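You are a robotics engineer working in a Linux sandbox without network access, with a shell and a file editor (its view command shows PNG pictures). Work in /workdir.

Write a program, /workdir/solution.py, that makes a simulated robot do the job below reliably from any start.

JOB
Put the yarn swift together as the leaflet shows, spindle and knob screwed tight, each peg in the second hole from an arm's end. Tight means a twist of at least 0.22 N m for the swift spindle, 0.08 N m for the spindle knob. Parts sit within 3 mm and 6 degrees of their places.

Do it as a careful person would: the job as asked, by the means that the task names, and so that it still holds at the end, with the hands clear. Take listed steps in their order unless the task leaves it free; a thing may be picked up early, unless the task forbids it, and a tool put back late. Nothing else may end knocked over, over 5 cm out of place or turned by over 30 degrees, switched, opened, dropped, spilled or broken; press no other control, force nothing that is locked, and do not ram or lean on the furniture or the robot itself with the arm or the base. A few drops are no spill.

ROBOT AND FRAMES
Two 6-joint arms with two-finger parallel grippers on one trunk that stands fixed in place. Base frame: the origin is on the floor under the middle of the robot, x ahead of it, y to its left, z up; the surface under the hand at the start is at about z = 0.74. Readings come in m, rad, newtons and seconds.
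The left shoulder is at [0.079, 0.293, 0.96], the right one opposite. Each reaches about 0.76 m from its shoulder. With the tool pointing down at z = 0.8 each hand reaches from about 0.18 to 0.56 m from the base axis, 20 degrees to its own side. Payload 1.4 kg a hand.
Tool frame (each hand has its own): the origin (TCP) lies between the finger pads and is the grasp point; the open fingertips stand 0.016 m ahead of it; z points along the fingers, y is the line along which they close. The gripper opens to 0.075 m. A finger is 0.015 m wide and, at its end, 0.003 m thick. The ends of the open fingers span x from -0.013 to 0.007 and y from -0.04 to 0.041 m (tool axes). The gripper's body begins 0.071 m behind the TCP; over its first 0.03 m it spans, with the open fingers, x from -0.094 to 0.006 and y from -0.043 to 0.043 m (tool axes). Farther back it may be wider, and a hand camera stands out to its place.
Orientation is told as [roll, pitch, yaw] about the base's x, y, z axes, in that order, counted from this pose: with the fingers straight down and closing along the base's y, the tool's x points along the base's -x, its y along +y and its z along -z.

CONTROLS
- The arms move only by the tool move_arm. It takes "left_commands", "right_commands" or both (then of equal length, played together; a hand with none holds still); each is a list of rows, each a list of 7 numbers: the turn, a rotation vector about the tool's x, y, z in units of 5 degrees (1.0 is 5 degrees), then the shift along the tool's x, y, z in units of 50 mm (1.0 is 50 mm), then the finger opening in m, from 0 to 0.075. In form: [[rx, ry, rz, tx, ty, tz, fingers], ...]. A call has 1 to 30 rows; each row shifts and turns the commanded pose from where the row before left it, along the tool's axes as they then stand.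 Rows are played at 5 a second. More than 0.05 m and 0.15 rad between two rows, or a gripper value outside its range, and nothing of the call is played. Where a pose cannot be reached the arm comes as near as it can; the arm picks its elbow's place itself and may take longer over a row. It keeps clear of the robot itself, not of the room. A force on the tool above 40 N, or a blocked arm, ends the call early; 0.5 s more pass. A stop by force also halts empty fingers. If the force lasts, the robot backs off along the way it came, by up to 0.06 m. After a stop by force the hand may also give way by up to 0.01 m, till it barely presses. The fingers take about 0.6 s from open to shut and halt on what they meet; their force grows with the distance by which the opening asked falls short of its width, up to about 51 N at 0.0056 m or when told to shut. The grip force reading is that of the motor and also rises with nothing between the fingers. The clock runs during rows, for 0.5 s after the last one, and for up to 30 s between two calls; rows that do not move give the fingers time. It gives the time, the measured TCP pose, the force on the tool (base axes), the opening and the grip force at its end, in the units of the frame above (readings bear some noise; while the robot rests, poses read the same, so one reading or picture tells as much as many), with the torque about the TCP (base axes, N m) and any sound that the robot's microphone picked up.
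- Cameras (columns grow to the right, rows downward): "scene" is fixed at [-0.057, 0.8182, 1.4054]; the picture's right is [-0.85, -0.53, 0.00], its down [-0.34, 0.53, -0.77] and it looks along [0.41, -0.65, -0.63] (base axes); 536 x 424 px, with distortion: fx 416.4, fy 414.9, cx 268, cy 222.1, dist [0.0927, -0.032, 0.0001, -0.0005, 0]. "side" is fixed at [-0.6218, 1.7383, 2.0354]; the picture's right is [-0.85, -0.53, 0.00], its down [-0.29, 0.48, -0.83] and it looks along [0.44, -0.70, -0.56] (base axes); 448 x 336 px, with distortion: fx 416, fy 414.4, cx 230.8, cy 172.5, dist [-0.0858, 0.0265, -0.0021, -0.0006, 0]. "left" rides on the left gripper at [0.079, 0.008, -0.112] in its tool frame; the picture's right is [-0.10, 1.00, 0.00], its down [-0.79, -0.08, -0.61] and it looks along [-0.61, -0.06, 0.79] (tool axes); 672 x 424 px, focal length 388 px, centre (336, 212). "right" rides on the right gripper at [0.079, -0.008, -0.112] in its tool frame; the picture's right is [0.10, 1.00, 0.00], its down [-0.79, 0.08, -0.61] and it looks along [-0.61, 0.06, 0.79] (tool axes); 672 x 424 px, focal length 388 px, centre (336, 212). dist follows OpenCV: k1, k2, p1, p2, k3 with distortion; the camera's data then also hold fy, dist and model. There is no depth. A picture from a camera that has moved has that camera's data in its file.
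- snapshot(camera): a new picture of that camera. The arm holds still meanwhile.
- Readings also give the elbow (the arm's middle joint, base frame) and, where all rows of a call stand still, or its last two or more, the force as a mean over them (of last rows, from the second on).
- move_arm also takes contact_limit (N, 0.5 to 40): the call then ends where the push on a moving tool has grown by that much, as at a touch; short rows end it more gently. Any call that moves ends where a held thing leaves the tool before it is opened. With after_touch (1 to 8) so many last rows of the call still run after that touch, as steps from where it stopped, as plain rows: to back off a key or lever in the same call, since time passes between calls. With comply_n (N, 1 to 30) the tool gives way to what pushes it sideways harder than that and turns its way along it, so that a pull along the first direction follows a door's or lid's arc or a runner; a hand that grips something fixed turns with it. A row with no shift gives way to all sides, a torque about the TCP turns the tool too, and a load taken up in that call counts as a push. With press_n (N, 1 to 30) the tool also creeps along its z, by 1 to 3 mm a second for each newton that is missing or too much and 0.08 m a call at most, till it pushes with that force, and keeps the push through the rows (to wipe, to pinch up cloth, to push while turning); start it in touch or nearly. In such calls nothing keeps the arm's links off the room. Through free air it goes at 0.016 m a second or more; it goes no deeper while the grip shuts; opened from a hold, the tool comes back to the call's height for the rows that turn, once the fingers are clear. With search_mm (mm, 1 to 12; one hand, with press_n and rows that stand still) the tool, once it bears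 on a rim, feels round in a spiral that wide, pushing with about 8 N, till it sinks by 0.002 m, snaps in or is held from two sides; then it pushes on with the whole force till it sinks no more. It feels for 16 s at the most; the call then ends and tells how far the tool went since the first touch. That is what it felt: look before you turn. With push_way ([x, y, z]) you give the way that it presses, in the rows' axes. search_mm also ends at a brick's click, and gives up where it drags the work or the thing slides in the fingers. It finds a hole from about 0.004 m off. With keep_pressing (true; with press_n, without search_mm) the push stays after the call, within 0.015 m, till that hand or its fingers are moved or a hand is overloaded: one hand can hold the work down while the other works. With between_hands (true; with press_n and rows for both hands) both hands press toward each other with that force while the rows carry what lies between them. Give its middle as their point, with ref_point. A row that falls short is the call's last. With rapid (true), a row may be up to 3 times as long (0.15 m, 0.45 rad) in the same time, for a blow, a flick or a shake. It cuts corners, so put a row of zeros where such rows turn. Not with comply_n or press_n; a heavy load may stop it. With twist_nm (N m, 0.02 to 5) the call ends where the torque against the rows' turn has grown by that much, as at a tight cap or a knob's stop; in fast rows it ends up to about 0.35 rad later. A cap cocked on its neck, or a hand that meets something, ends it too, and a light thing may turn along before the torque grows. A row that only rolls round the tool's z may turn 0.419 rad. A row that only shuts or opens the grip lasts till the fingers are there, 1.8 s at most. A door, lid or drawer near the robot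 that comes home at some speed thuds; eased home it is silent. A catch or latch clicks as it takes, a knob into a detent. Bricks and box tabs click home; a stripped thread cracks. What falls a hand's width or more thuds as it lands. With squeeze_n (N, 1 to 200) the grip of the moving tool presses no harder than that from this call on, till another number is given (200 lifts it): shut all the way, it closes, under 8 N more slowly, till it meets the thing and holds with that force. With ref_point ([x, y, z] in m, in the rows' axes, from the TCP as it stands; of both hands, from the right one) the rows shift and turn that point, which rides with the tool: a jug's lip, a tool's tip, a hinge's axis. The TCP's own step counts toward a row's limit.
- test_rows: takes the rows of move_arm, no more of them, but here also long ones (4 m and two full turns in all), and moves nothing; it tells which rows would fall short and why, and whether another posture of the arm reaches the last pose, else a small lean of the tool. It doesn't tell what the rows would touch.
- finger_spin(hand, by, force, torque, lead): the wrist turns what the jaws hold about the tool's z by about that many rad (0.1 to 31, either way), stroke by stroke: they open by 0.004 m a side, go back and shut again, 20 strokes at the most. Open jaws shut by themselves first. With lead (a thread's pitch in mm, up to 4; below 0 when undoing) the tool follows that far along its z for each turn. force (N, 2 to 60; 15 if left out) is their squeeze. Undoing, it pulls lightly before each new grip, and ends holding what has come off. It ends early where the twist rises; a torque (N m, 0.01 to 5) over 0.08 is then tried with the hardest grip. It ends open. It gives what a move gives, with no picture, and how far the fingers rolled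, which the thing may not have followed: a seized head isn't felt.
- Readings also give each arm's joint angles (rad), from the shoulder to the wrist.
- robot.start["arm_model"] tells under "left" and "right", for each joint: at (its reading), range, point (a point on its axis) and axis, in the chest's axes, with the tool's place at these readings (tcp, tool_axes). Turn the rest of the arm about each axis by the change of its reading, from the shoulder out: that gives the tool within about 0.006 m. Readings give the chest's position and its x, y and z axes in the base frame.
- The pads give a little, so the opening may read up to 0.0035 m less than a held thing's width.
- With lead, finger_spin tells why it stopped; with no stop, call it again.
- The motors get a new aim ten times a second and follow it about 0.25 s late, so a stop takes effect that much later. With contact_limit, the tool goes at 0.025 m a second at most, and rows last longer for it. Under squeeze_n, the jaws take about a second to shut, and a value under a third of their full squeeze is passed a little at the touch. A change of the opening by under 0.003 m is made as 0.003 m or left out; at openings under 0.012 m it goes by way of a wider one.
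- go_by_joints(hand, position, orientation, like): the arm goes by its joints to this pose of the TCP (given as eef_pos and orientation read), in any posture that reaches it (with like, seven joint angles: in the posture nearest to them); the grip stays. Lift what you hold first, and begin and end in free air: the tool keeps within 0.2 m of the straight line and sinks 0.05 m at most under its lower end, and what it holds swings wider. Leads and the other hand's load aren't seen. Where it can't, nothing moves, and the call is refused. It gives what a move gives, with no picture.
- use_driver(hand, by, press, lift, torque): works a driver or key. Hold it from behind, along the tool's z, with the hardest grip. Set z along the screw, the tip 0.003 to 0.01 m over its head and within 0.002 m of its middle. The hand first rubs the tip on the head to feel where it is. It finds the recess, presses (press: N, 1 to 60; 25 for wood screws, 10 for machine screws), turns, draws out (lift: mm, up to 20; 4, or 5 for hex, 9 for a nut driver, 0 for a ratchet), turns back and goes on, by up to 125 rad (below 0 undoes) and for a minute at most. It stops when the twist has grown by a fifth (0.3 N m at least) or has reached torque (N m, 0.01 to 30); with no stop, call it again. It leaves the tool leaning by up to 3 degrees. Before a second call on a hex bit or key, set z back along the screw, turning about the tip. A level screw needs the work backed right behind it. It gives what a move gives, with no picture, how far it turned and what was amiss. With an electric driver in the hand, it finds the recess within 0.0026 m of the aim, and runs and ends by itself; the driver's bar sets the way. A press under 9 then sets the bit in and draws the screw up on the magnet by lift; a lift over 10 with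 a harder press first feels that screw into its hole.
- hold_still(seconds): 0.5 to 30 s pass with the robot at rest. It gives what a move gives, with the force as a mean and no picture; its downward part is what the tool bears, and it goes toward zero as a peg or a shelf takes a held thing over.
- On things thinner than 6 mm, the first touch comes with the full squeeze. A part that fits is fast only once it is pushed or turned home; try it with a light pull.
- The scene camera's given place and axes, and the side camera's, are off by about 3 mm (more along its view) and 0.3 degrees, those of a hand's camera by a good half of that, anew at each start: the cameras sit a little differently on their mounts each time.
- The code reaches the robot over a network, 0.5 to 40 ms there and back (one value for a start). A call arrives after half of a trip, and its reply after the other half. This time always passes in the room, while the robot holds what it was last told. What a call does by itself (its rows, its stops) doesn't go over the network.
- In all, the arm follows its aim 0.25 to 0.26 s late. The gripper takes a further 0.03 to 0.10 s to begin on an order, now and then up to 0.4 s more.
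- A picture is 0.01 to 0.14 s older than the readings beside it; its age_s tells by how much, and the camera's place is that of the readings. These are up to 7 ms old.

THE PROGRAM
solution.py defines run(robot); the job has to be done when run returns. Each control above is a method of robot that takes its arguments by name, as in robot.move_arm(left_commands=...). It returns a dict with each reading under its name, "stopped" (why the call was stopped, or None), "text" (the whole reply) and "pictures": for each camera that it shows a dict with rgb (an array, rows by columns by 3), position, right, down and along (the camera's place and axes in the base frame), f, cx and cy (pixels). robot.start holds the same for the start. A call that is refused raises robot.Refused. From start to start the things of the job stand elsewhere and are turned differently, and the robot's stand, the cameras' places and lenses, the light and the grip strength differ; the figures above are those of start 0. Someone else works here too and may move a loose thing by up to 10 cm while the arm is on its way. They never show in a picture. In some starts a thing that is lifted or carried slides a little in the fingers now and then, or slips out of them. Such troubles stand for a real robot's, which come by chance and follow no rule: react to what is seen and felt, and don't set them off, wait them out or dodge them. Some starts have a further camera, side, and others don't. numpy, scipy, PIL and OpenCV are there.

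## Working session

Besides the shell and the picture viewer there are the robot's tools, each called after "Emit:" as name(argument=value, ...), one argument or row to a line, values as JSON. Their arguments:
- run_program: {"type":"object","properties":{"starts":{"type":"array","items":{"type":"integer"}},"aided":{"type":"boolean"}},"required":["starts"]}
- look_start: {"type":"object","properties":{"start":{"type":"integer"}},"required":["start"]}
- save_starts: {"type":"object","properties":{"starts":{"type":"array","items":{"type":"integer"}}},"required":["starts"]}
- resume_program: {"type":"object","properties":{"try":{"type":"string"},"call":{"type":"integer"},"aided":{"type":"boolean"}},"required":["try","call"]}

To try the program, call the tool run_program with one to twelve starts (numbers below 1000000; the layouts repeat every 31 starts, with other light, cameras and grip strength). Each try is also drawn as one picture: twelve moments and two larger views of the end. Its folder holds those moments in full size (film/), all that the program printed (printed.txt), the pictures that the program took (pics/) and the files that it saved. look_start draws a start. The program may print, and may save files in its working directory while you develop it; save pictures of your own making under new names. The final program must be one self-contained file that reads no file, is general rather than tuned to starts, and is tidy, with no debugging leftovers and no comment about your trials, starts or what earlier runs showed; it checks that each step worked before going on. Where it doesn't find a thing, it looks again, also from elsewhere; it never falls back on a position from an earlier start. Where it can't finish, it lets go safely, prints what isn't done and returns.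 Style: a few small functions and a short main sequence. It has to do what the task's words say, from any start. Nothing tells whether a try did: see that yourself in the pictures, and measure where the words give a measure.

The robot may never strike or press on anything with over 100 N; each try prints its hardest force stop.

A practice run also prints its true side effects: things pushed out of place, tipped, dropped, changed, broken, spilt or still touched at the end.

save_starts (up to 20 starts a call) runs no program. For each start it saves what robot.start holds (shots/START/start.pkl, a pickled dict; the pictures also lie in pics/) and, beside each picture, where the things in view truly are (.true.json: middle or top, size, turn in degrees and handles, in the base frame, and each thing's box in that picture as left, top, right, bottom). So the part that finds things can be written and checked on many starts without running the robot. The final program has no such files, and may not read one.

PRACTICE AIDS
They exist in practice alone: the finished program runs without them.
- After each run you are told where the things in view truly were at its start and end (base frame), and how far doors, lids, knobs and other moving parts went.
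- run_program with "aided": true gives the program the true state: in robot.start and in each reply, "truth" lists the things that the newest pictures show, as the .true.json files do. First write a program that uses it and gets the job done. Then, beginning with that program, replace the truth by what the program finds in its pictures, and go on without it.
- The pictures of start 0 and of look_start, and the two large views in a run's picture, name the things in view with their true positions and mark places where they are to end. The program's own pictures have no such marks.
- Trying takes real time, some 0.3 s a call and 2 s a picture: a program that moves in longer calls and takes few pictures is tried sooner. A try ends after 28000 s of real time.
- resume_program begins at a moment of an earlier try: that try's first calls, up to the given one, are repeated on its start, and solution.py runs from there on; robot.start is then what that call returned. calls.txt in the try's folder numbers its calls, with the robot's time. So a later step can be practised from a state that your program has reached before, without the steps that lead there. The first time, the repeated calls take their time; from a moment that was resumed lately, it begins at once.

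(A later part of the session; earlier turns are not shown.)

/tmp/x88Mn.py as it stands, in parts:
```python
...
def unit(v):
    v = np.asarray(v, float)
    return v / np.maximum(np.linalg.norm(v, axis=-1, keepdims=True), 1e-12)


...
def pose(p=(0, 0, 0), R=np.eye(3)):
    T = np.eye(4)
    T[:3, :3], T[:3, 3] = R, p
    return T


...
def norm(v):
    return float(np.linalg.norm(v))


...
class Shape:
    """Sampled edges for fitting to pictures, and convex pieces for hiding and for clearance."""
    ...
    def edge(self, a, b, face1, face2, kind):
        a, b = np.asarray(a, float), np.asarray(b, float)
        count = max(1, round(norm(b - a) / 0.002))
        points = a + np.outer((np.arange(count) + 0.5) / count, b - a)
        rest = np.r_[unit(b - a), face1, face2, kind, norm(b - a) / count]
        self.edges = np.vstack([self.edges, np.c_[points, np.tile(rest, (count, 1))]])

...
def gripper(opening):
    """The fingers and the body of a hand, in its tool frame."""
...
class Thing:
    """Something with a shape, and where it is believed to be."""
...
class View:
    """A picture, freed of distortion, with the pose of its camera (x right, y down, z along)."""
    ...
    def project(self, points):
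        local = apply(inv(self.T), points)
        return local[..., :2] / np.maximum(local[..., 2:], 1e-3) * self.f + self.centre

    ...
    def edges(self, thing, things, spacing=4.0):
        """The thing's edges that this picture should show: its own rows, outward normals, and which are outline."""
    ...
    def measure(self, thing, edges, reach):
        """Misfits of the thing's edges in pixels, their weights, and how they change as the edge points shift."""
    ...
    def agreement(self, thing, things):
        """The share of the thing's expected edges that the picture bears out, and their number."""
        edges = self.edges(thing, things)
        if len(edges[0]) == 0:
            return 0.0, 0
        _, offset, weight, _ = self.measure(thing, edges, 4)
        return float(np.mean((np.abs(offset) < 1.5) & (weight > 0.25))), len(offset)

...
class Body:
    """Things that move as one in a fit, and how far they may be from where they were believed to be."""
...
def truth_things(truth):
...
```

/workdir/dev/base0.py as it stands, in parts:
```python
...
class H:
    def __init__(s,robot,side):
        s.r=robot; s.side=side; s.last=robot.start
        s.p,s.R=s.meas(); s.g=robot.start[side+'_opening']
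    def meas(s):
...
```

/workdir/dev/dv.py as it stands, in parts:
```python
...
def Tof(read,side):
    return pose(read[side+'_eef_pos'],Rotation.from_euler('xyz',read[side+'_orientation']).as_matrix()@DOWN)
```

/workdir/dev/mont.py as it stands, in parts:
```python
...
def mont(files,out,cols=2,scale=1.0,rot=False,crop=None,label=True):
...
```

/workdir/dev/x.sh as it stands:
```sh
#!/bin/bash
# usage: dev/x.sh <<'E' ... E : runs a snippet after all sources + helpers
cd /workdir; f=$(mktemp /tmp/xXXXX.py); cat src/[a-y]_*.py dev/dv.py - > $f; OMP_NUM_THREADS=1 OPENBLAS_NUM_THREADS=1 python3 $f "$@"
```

View /workdir/m.png

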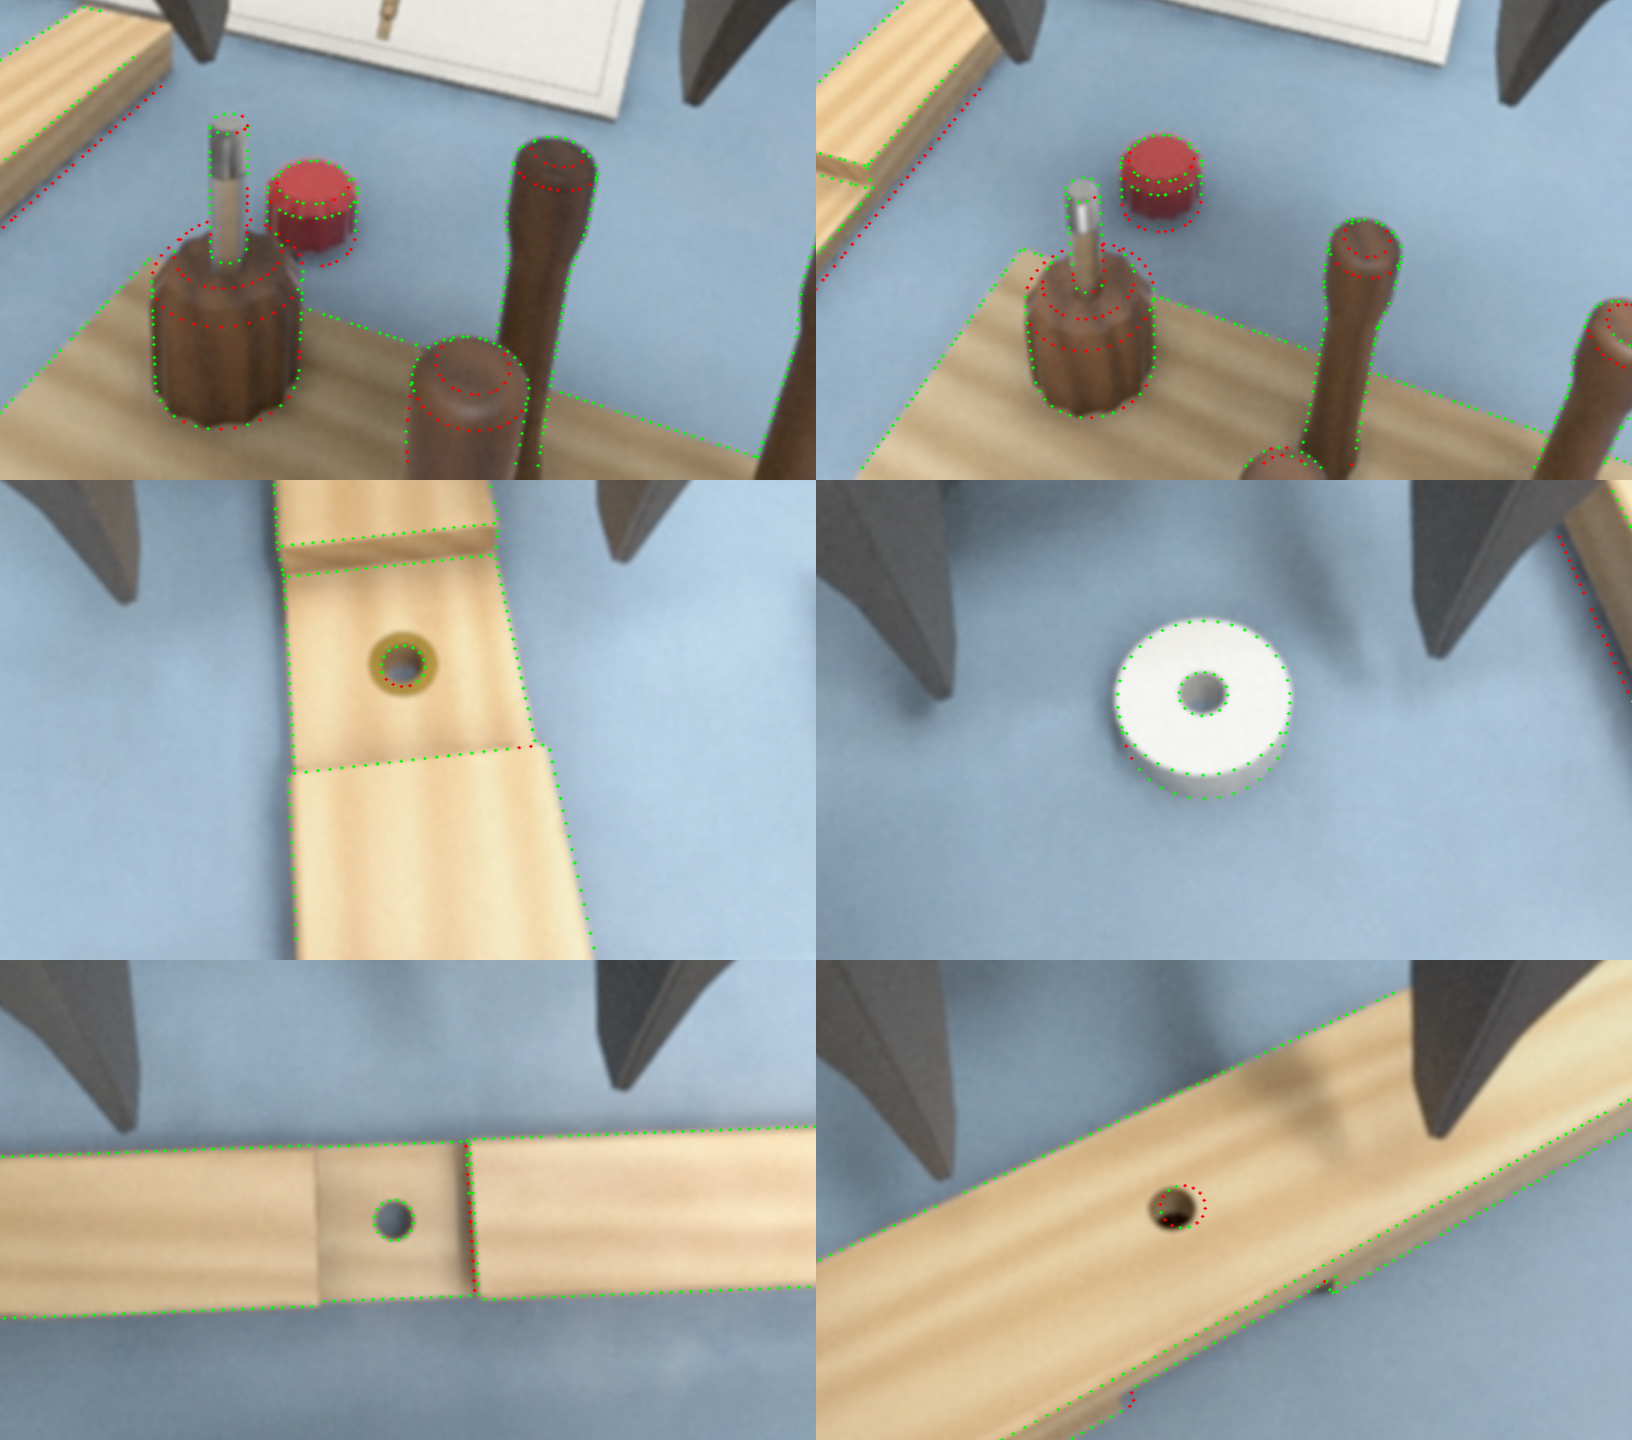

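```bash
cd /workdir; dev/x.sh <<'E'
D=pickle.load(open('runs/005_start0/data.pkl','rb')); L=D['log']
ims=[]
for i,crop in [(60,(280,0,400,140)),(60,(420,60,670,200)),(59,(440,40,672,200)),(27,(20,30,200,260)),(60,(560,110,672,210)),(33,(200,60,460,220))]:
    im=(255*(L[i]['pic']['rgb'][crop[1]:crop[3],crop[0]:crop[2],::-1]/255)**.6).astype(np.uint8)
    k=min(520/im.shape[1],480/im.shape[0]); ims.append(cv2.resize(im,None,fx=k,fy=k,interpolation=cv2.INTER_CUBIC))
mont(ims,'m.png',3,1,True)
E
```

```text
(no output)
```

View /workdir/m.png

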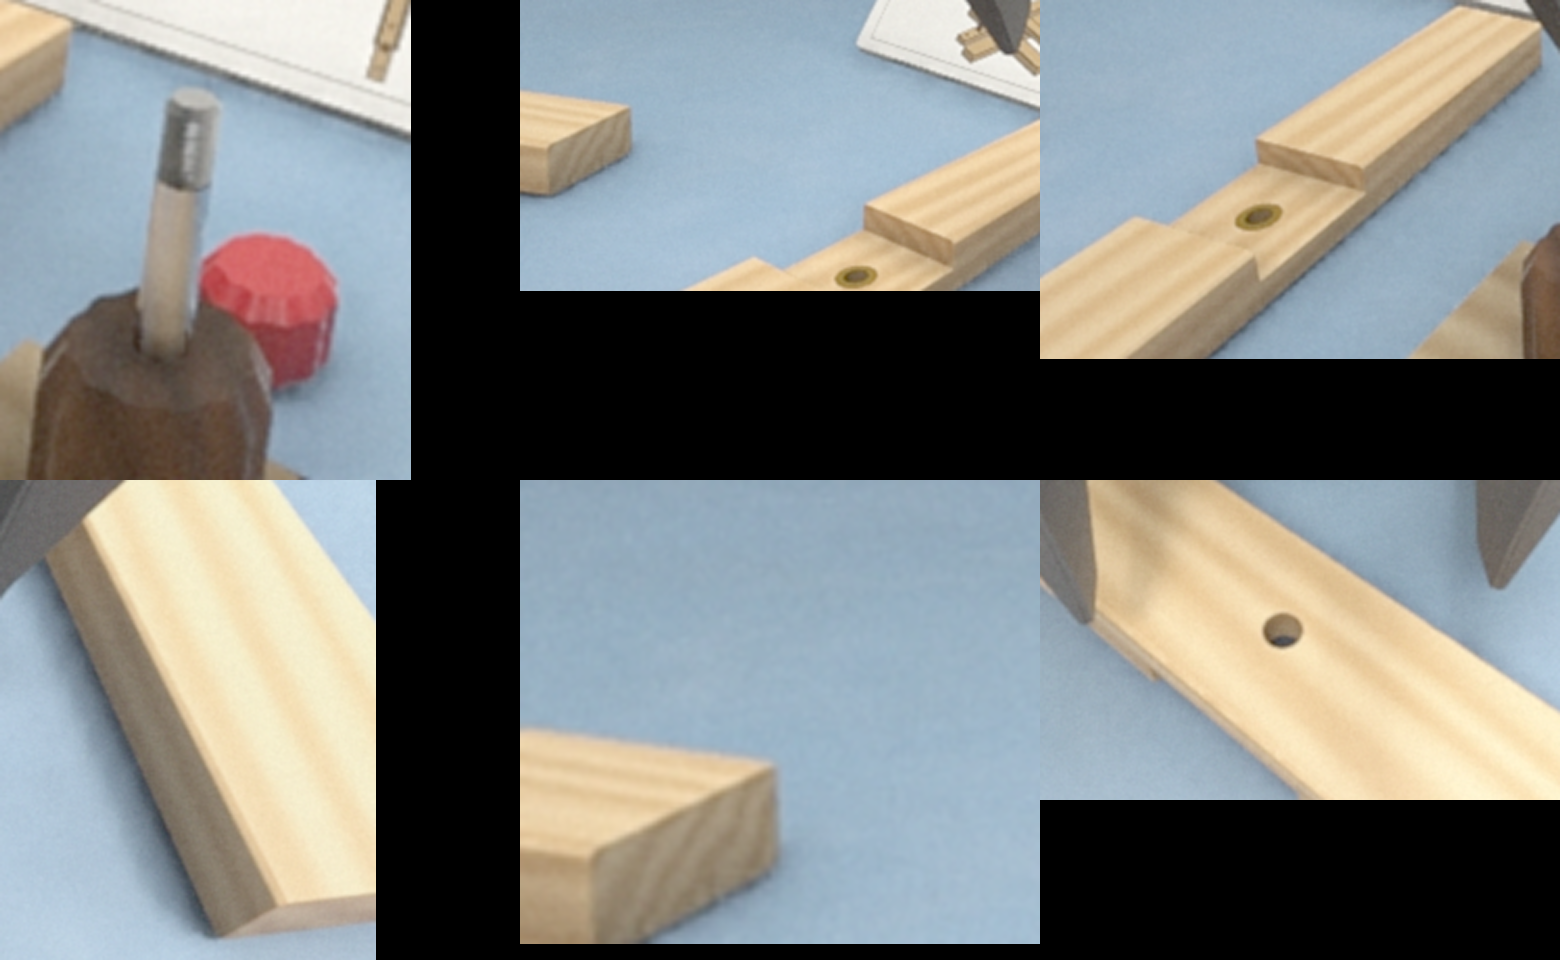

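```bash
cd /workdir; cat > /tmp/dims.py <<'E'
D=pickle.load(open('runs/005_start0/data.pkl','rb')); L=D['log']; F=pickle.load(open('/tmp/fit0.pkl','rb'))
import collections
# fit with only top edges of the bars, then report the offsets (mm) of the other edge classes
def toponly(sh,sign):
    s=Shape(); s.hulls=sh.hulls; e=sh.edges; h=e[:,2].max(); s.edges=e[np.abs(e[:,2]-sign*h)<1e-6]; return s
res=collections.defaultdict(list)
for i,l in enumerate(L):
    things=truth_things(D['truth']); v=View(l['pic']); s=l['side']; T=Tof(l['read'],s); M=inv(T)@v.T
    v.T=F[i][0]
    for t,TT in zip(things,F[i][1]): t.T=TT
    v.hand=Thing('hand',gripper(l['read'][s+'_opening']),v.T@inv(M))
    full=[t.shape for t in things]
    use=[t for t in things if t.shape in (FOOT,ARM,BLOCK,RING)]
    for t in use: t.shape=toponly(t.shape,np.sign(t.T[2,2]))
    bodies=[Body([t],[.001,.001,.0001,.001,.001,.006]) for t in use]
    st,cov=fit(v,bodies,things,np.diag(1/np.square([.01]*3+[.03]*3)),v.hand.T[:3,3],reaches=(8,6,4,3,3))
    for t,sh in zip(things,full): t.shape=sh
    if np.degrees(np.sqrt(np.diag(cov)[3:5])).max()>0.45: continue
    for t in use:
        e=v.edges(t,things)
        if not len(e[0]): continue
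        pts,off,w,sl=v.measure(t,e,6)
        for r,p,o,k,g,ol in zip(e[0],pts,off,w,sl,e[2]):
            if k<.5: continue
            z=round((p[2]-.74)*1000)
            if r[12]==HOLE: res[t.name,'hole',z,round(abs(r[0]),1),'dr'].append(o/np.linalg.norm(g[:2])*1000); continue
            if abs(r[5])>.5: continue
            kind='long' if abs(r[3])>.9 else 'end' if abs(r[0])>.05 else 'notch'
            if t.shape is RING: kind='r'
            if abs(g[2])>.6*np.linalg.norm(g): res[t.name,kind,z,bool(ol),'dz'].append(o/g[2]*1000)
            elif abs(g[2])<.35*np.linalg.norm(g): res[t.name,kind,z,bool(ol),'out'].append(o/np.linalg.norm(g[:2])*1000)
for k in sorted(res,key=str):
    if len(res[k])>25: print(k,len(res[k]),np.percentile(res[k],[25,50,75]).round(2))
E
dev/x.sh < /tmp/dims.py
```

```text
('bearing ring', 'hole', 10, np.float64(0.0), 'dr') 345 [-0.58 -0.45 -0.34]
('bearing ring', 'r', 0, True, 'out') 166 [-1.93 -0.82 -0.21]
('bearing ring', 'r', 10, False, 'out') 127 [0.19 0.24 0.31]
('bearing ring', 'r', 10, True, 'dz') 62 [0.48 0.55 0.67]
('bearing ring', 'r', 10, True, 'out') 172 [0.18 0.25 0.34]
('lower swift foot', 'end', 0, True, 'out') 115 [-1.05 -0.71 -0.26]
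('lower swift foot', 'end', 24, False, 'out') 67 [-0.04 -0.01  0.03]
('lower swift foot', 'end', 24, True, 'dz') 160 [0.07 0.2  0.34]
('lower swift foot', 'hole', 12, np.float64(0.0), 'dr') 358 [-1.11  0.09  1.52]
('lower swift foot', 'long', 0, True, 'dz') 915 [3.47 3.96 4.21]
('lower swift foot', 'long', 0, True, 'out') 447 [-1.36 -1.09 -0.58]
('lower swift foot', 'long', 12, False, 'dz') 181 [1.25 1.34 1.45]
('lower swift foot', 'long', 12, False, 'out') 31 [-0.47 -0.42 -0.1 ]
('lower swift foot', 'long', 12, True, 'dz') 127 [1.47 1.59 1.72]
('lower swift foot', 'long', 12, True, 'out') 76 [0.17 0.25 0.34]
('lower swift foot', 'long', 24, False, 'dz') 687 [-0.09 -0.01  0.09]
('lower swift foot', 'long', 24, False, 'out') 135 [-0.19 -0.09 -0.02]
('lower swift foot', 'long', 24, True, 'dz') 749 [-0.13 -0.04  0.03]
('lower swift foot', 'long', 24, True, 'out') 274 [-0.04 -0.01  0.03]
('lower swift foot', 'notch', 12, False, 'dz') 131 [1.28 1.41 1.56]
('lower swift foot', 'notch', 12, False, 'out') 33 [-3.66 -0.54 -0.33]
('lower swift foot', 'notch', 24, False, 'dz') 171 [-0.25 -0.15 -0.06]
('lower swift foot', 'notch', 24, False, 'out') 33 [0.06 0.09 0.15]
('lower swift foot', 'notch', 24, True, 'out') 80 [0.02 0.07 0.12]
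('peg block', 'end', 0, True, 'dz') 121 [1.03 1.13 1.27]
('peg block', 'end', 30, False, 'dz') 124 [-0.03  0.    0.05]
('peg block', 'end', 30, True, 'dz') 30 [-0.01  0.05  0.16]
('peg block', 'end', 30, True, 'out') 151 [-0.05  0.    0.05]
('peg block', 'long', 0, True, 'out') 221 [-0.57 -0.38 -0.2 ]
('peg block', 'long', 30, False, 'out') 118 [-0.01  0.02  0.04]
('peg block', 'long', 30, True, 'dz') 234 [-0.06  0.01  0.09]
('peg block', 'long', 30, True, 'out') 139 [0.   0.03 0.06]
('swift arm', 'end', 0, True, 'dz') 29 [0.77 0.88 0.94]
('swift arm', 'end', 16, False, 'dz') 28 [-0.11 -0.04  0.01]
('swift arm', 'end', 16, True, 'dz') 74 [0.05 0.15 0.24]
('swift arm', 'hole', 16, np.float64(0.0), 'dr') 42 [-0.8  -0.36 -0.13]
('swift arm', 'hole', 16, np.float64(0.1), 'dr') 703 [-0.69 -0.35 -0.13]
('swift arm', 'hole', 16, np.float64(0.2), 'dr') 249 [-0.78 -0.44 -0.19]
('swift arm', 'hole', 8, np.float64(0.0), 'dr') 88 [-0.52 -0.31 -0.17]
('swift arm', 'long', 0, True, 'out') 767 [-1.41 -0.86 -0.45]
('swift arm', 'long', 16, False, 'out') 433 [-0.22 -0.08  0.02]
('swift arm', 'long', 16, True, 'dz') 40 [-0.26 -0.19 -0.16]
('swift arm', 'long', 16, True, 'out') 581 [-0.08 -0.01  0.03]
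('swift arm', 'long', 8, True, 'out') 45 [-1.61 -0.18  0.27]
('swift arm', 'notch', 16, False, 'out') 26 [-0.01  0.03  0.05]
('swift arm', 'notch', 8, False, 'dz') 27 [0.17 0.24 0.37]
('swift arm', 'notch', 8, False, 'out') 26 [-2.56 -2.54 -2.51]
('upper swift foot', 'end', 0, True, 'dz') 26 [1.47 1.83 2.5 ]
('upper swift foot', 'end', 0, True, 'out') 55 [-1.32 -0.85 -0.58]
('upper swift foot', 'end', 24, False, 'dz') 27 [-0.02  0.07  0.15]
('upper swift foot', 'end', 24, False, 'out') 33 [-0.02  0.04  0.1 ]
('upper swift foot', 'end', 24, True, 'dz') 30 [0.09 0.21 0.33]
('upper swift foot', 'end', 24, True, 'out') 121 [0.   0.04 0.07]
('upper swift foot', 'hole', 24, np.float64(0.0), 'dr') 323 [-0.61 -0.16  0.11]
('upper swift foot', 'long', 0, True, 'dz') 77 [3.96 4.21 4.38]
('upper swift foot', 'long', 0, True, 'out') 699 [-1.78 -1.71 -0.9 ]
('upper swift foot', 'long', 12, True, 'out') 179 [-0.97 -0.83 -0.48]
('upper swift foot', 'long', 24, False, 'dz') 102 [-0.22 -0.07  0.02]
('upper swift foot', 'long', 24, False, 'out') 685 [-0.08 -0.03  0.03]
('upper swift foot', 'long', 24, True, 'dz') 375 [-0.13 -0.07 -0.01]
('upper swift foot', 'long', 24, True, 'out') 384 [-0.07 -0.02  0.01]
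```

```bash
cd /workdir; cat > /tmp/mount.py <<'E'
from scipy.optimize import least_squares
MN={'left':pose([0.0791,0.0077,-0.1128],Rotation.from_matrix(np.column_stack([[-0.0975,0.9952,-0.0004],[-0.787,-0.0773,-0.6122],[-0.6093,-0.0594,0.7907]])).as_matrix()),
'right':pose([0.079,-0.0078,-0.1116],Rotation.from_matrix(np.column_stack([[0.0976,0.9952,-0.0004],[-0.7871,0.0769,-0.612],[-0.6091,0.0601,0.7908]])).as_matrix())}
d=pickle.load(open('shots/0/start.pkl','rb')); v=View(d['pictures']['left']); v.T=MN['left'].copy()
def back(px,ax,val):
    r=v.T[:3,:3]@np.r_[(np.array(px)-.5-v.centre+.5)/v.f,1]; c=v.T[:3,3]; return c+r*(val-c[ax])/r[ax]
# pixel segments, wound so that the finger lies to the right of the direction of travel on screen
S=[((227,168),(196,209),0,.009),((189,217),(80,315),0,.009),((72,324),(61,343),0,.009),((241,200),(238,380),1,-.0375),((241,185),(237,170),1,-.0375),((229,165.5),(233,165.5),0,.008),
((442,151),(471,185),0,.009),((479,193),(570,260),0,.009),((597,286),(638,348),0,.009),((433,182),(452,322),1,.0375),((432,154),(431.5,170),1,.0375),((435,148),(439,148),0,.008),((362,338),(448,331),0,.009)]
inside=[(225,200),(200,260),(100,330),(200,300),(230,185),(231,175),(450,185),(500,250),(570,320),(470,260),(442,170),(438,160),(400,345)]
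seg=np.array([[back(a,ax,val),back(b,ax,val)] for a,b,ax,val in S])
sgn=[]
for (a,b,_,_),q,sg in zip(S,inside,seg):
    o=unit(np.cross(sg[1]-sg[0],MN['left'][:3,3]-sg[0])); px=v.project(np.array([sg[0],sg[0]+o*1e-3]))
    n=unit(np.array(b)-a)@[[0,1],[-1,0]]; sgn.append(np.sign((px[1]-px[0])@n)*np.sign((np.array(a)-q)@n))
seg=np.array([s if k>0 else s[::-1] for s,k in zip(seg,sgn)])
def shape(seg,side):
    sh=Shape(); m=np.array([1,1 if side=='left' else -1,1])
    for a,b in seg:
        s=unit(MN['left'][:3,3]-a); o=unit(np.cross(b-a,s)); sh.edge(a*m,b*m,unit(o+s)*m,unit(o-s)*m,SMOOTH)
    return sh
views=[]
for s in range(31):
    d=pickle.load(open(f'shots/{s}/start.pkl','rb'))
    for side in MN: w=View(d['pictures'][side]); w.T=MN[side].copy(); views.append((side,w))
for it in range(4):
    st=[];obs=[[] for _ in seg];ag=[]
    for side,w in views:
        t=Thing('f',shape(seg,side),pose()); w.T=MN[side].copy()
        fit(w,[Body([t],[1e-6]*6)],[],np.diag(1/np.square([.002]*3+[.003]*3)),w.T[:3,3].copy(),reaches=(24,20,14,10,6,4,3,3))
        m=np.array([1,1 if side=='left' else -1,1]); g=gap(MN[side],w.T); st.append(np.r_[g[:3]*m,g[3:]*-m*(-1 if side=='left' else 1)*1]); ag.append(w.agreement(t,[])[0])
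        if ag[-1]<.6: continue
        for k in range(len(seg)):
            t=Thing('f',shape(seg[k:k+1],side),pose()); e=w.edges(t,[],2)
            if not len(e[0]): continue
            pts,off,wt,sl=w.measure(t,e,4); a,b=seg[k]; o=unit(np.cross(b-a,MN['left'][:3,3]-a))
            for p,f,ww,gg in zip(pts*m,off,wt,sl*m):
                if ww>.5: obs[k].append(((p-a)@(b-a)/norm(b-a)**2,f/(gg@o)))
    st=np.array(st); ag=np.array(ag)
    print(it,'agree',np.percentile(ag,[0,10,50]),'meanL',st[0::2].mean(0)*1000,'meanR',st[1::2].mean(0)*1000,'sd',st.std(0)*1000)
    for k in range(len(seg)):
        o=np.array(obs[k]); a,b=seg[k]; n=unit(np.cross(b-a,MN['left'][:3,3]-a))
        r=least_squares(lambda c:(c[0]*(1-o[:,0])+c[1]*o[:,0]-o[:,1])*1e4,[0,0],loss='cauchy').x if norm(b-a)>.004 else [np.median(o[:,1])]*2
        seg[k]=[a+n*r[0],b+n*r[1]]
    seg-=st.mean(0)[:3]
print((seg.reshape(-1,6)*1000).round(1).tolist()); print(st[:2]*1000)
E
dev/x.sh < /tmp/mount.py
```

```text
0 agree [0.738 0.806 0.876] meanL [ 0.321 -0.976  0.376 -0.144 -0.648  0.363] meanR [ 0.339 -0.872 -0.374 -0.401 -0.635  0.462] sd [1.522 0.863 1.432 0.59  0.418 0.342]
1 agree [0.91  0.952 0.993] meanL [-0.093 -0.064  0.802  0.221 -0.755  0.042] meanR [-0.02   0.039 -0.188 -0.158 -0.614  0.21 ] sd [1.573 0.853 1.776 1.128 0.797 0.542]
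2 agree [0.91  0.959 0.99 ] meanL [-0.062 -0.058  0.484  0.23  -0.437 -0.027] meanR [ 0.012  0.043 -0.518 -0.155 -0.277  0.129] sd [1.574 0.852 1.782 1.191 0.829 0.577]
3 agree [0.91  0.958 0.99 ] meanL [-0.051 -0.055  0.493  0.23  -0.264 -0.065] meanR [ 0.024  0.046 -0.51  -0.158 -0.108  0.09 ] sd [1.574 0.852 1.783 1.199 0.825 0.58 ]
[[8.9, -38.3, 9.0, 8.8, -42.8, -15.2], [9.0, -44.0, -19.0, 8.6, -59.6, -54.9], [8.6, -60.1, -57.4, 8.8, -60.0, -62.4], [-43.2, -36.3, -44.0, -6.0, -36.0, 9.0], [-2.1, -37.0, 13.6, 4.5, -37.1, 14.0], [7.5, -36.9, 12.0, 7.5, -38.4, 12.3], [8.7, 43.6, -14.1, 8.8, 39.6, 8.0], [8.7, 57.3, -47.8, 8.9, 44.8, -18.5], [8.9, 59.1, -71.2, 8.7, 59.2, -56.0], [-8.1, 37.6, 13.7, -39.2, 38.5, -28.8], [1.8, 38.5, 18.3, -4.9, 38.3, 17.5], [7.7, 39.4, 12.0, 7.7, 38.0, 12.2], [8.5, 25.0, -65.5, 8.8, 7.3, -65.6]]
[[-0.348  1.141 -0.323  1.605 -1.107 -0.902]
 [ 2.964 -0.731 -1.808 -0.97   0.513  0.811]]
```

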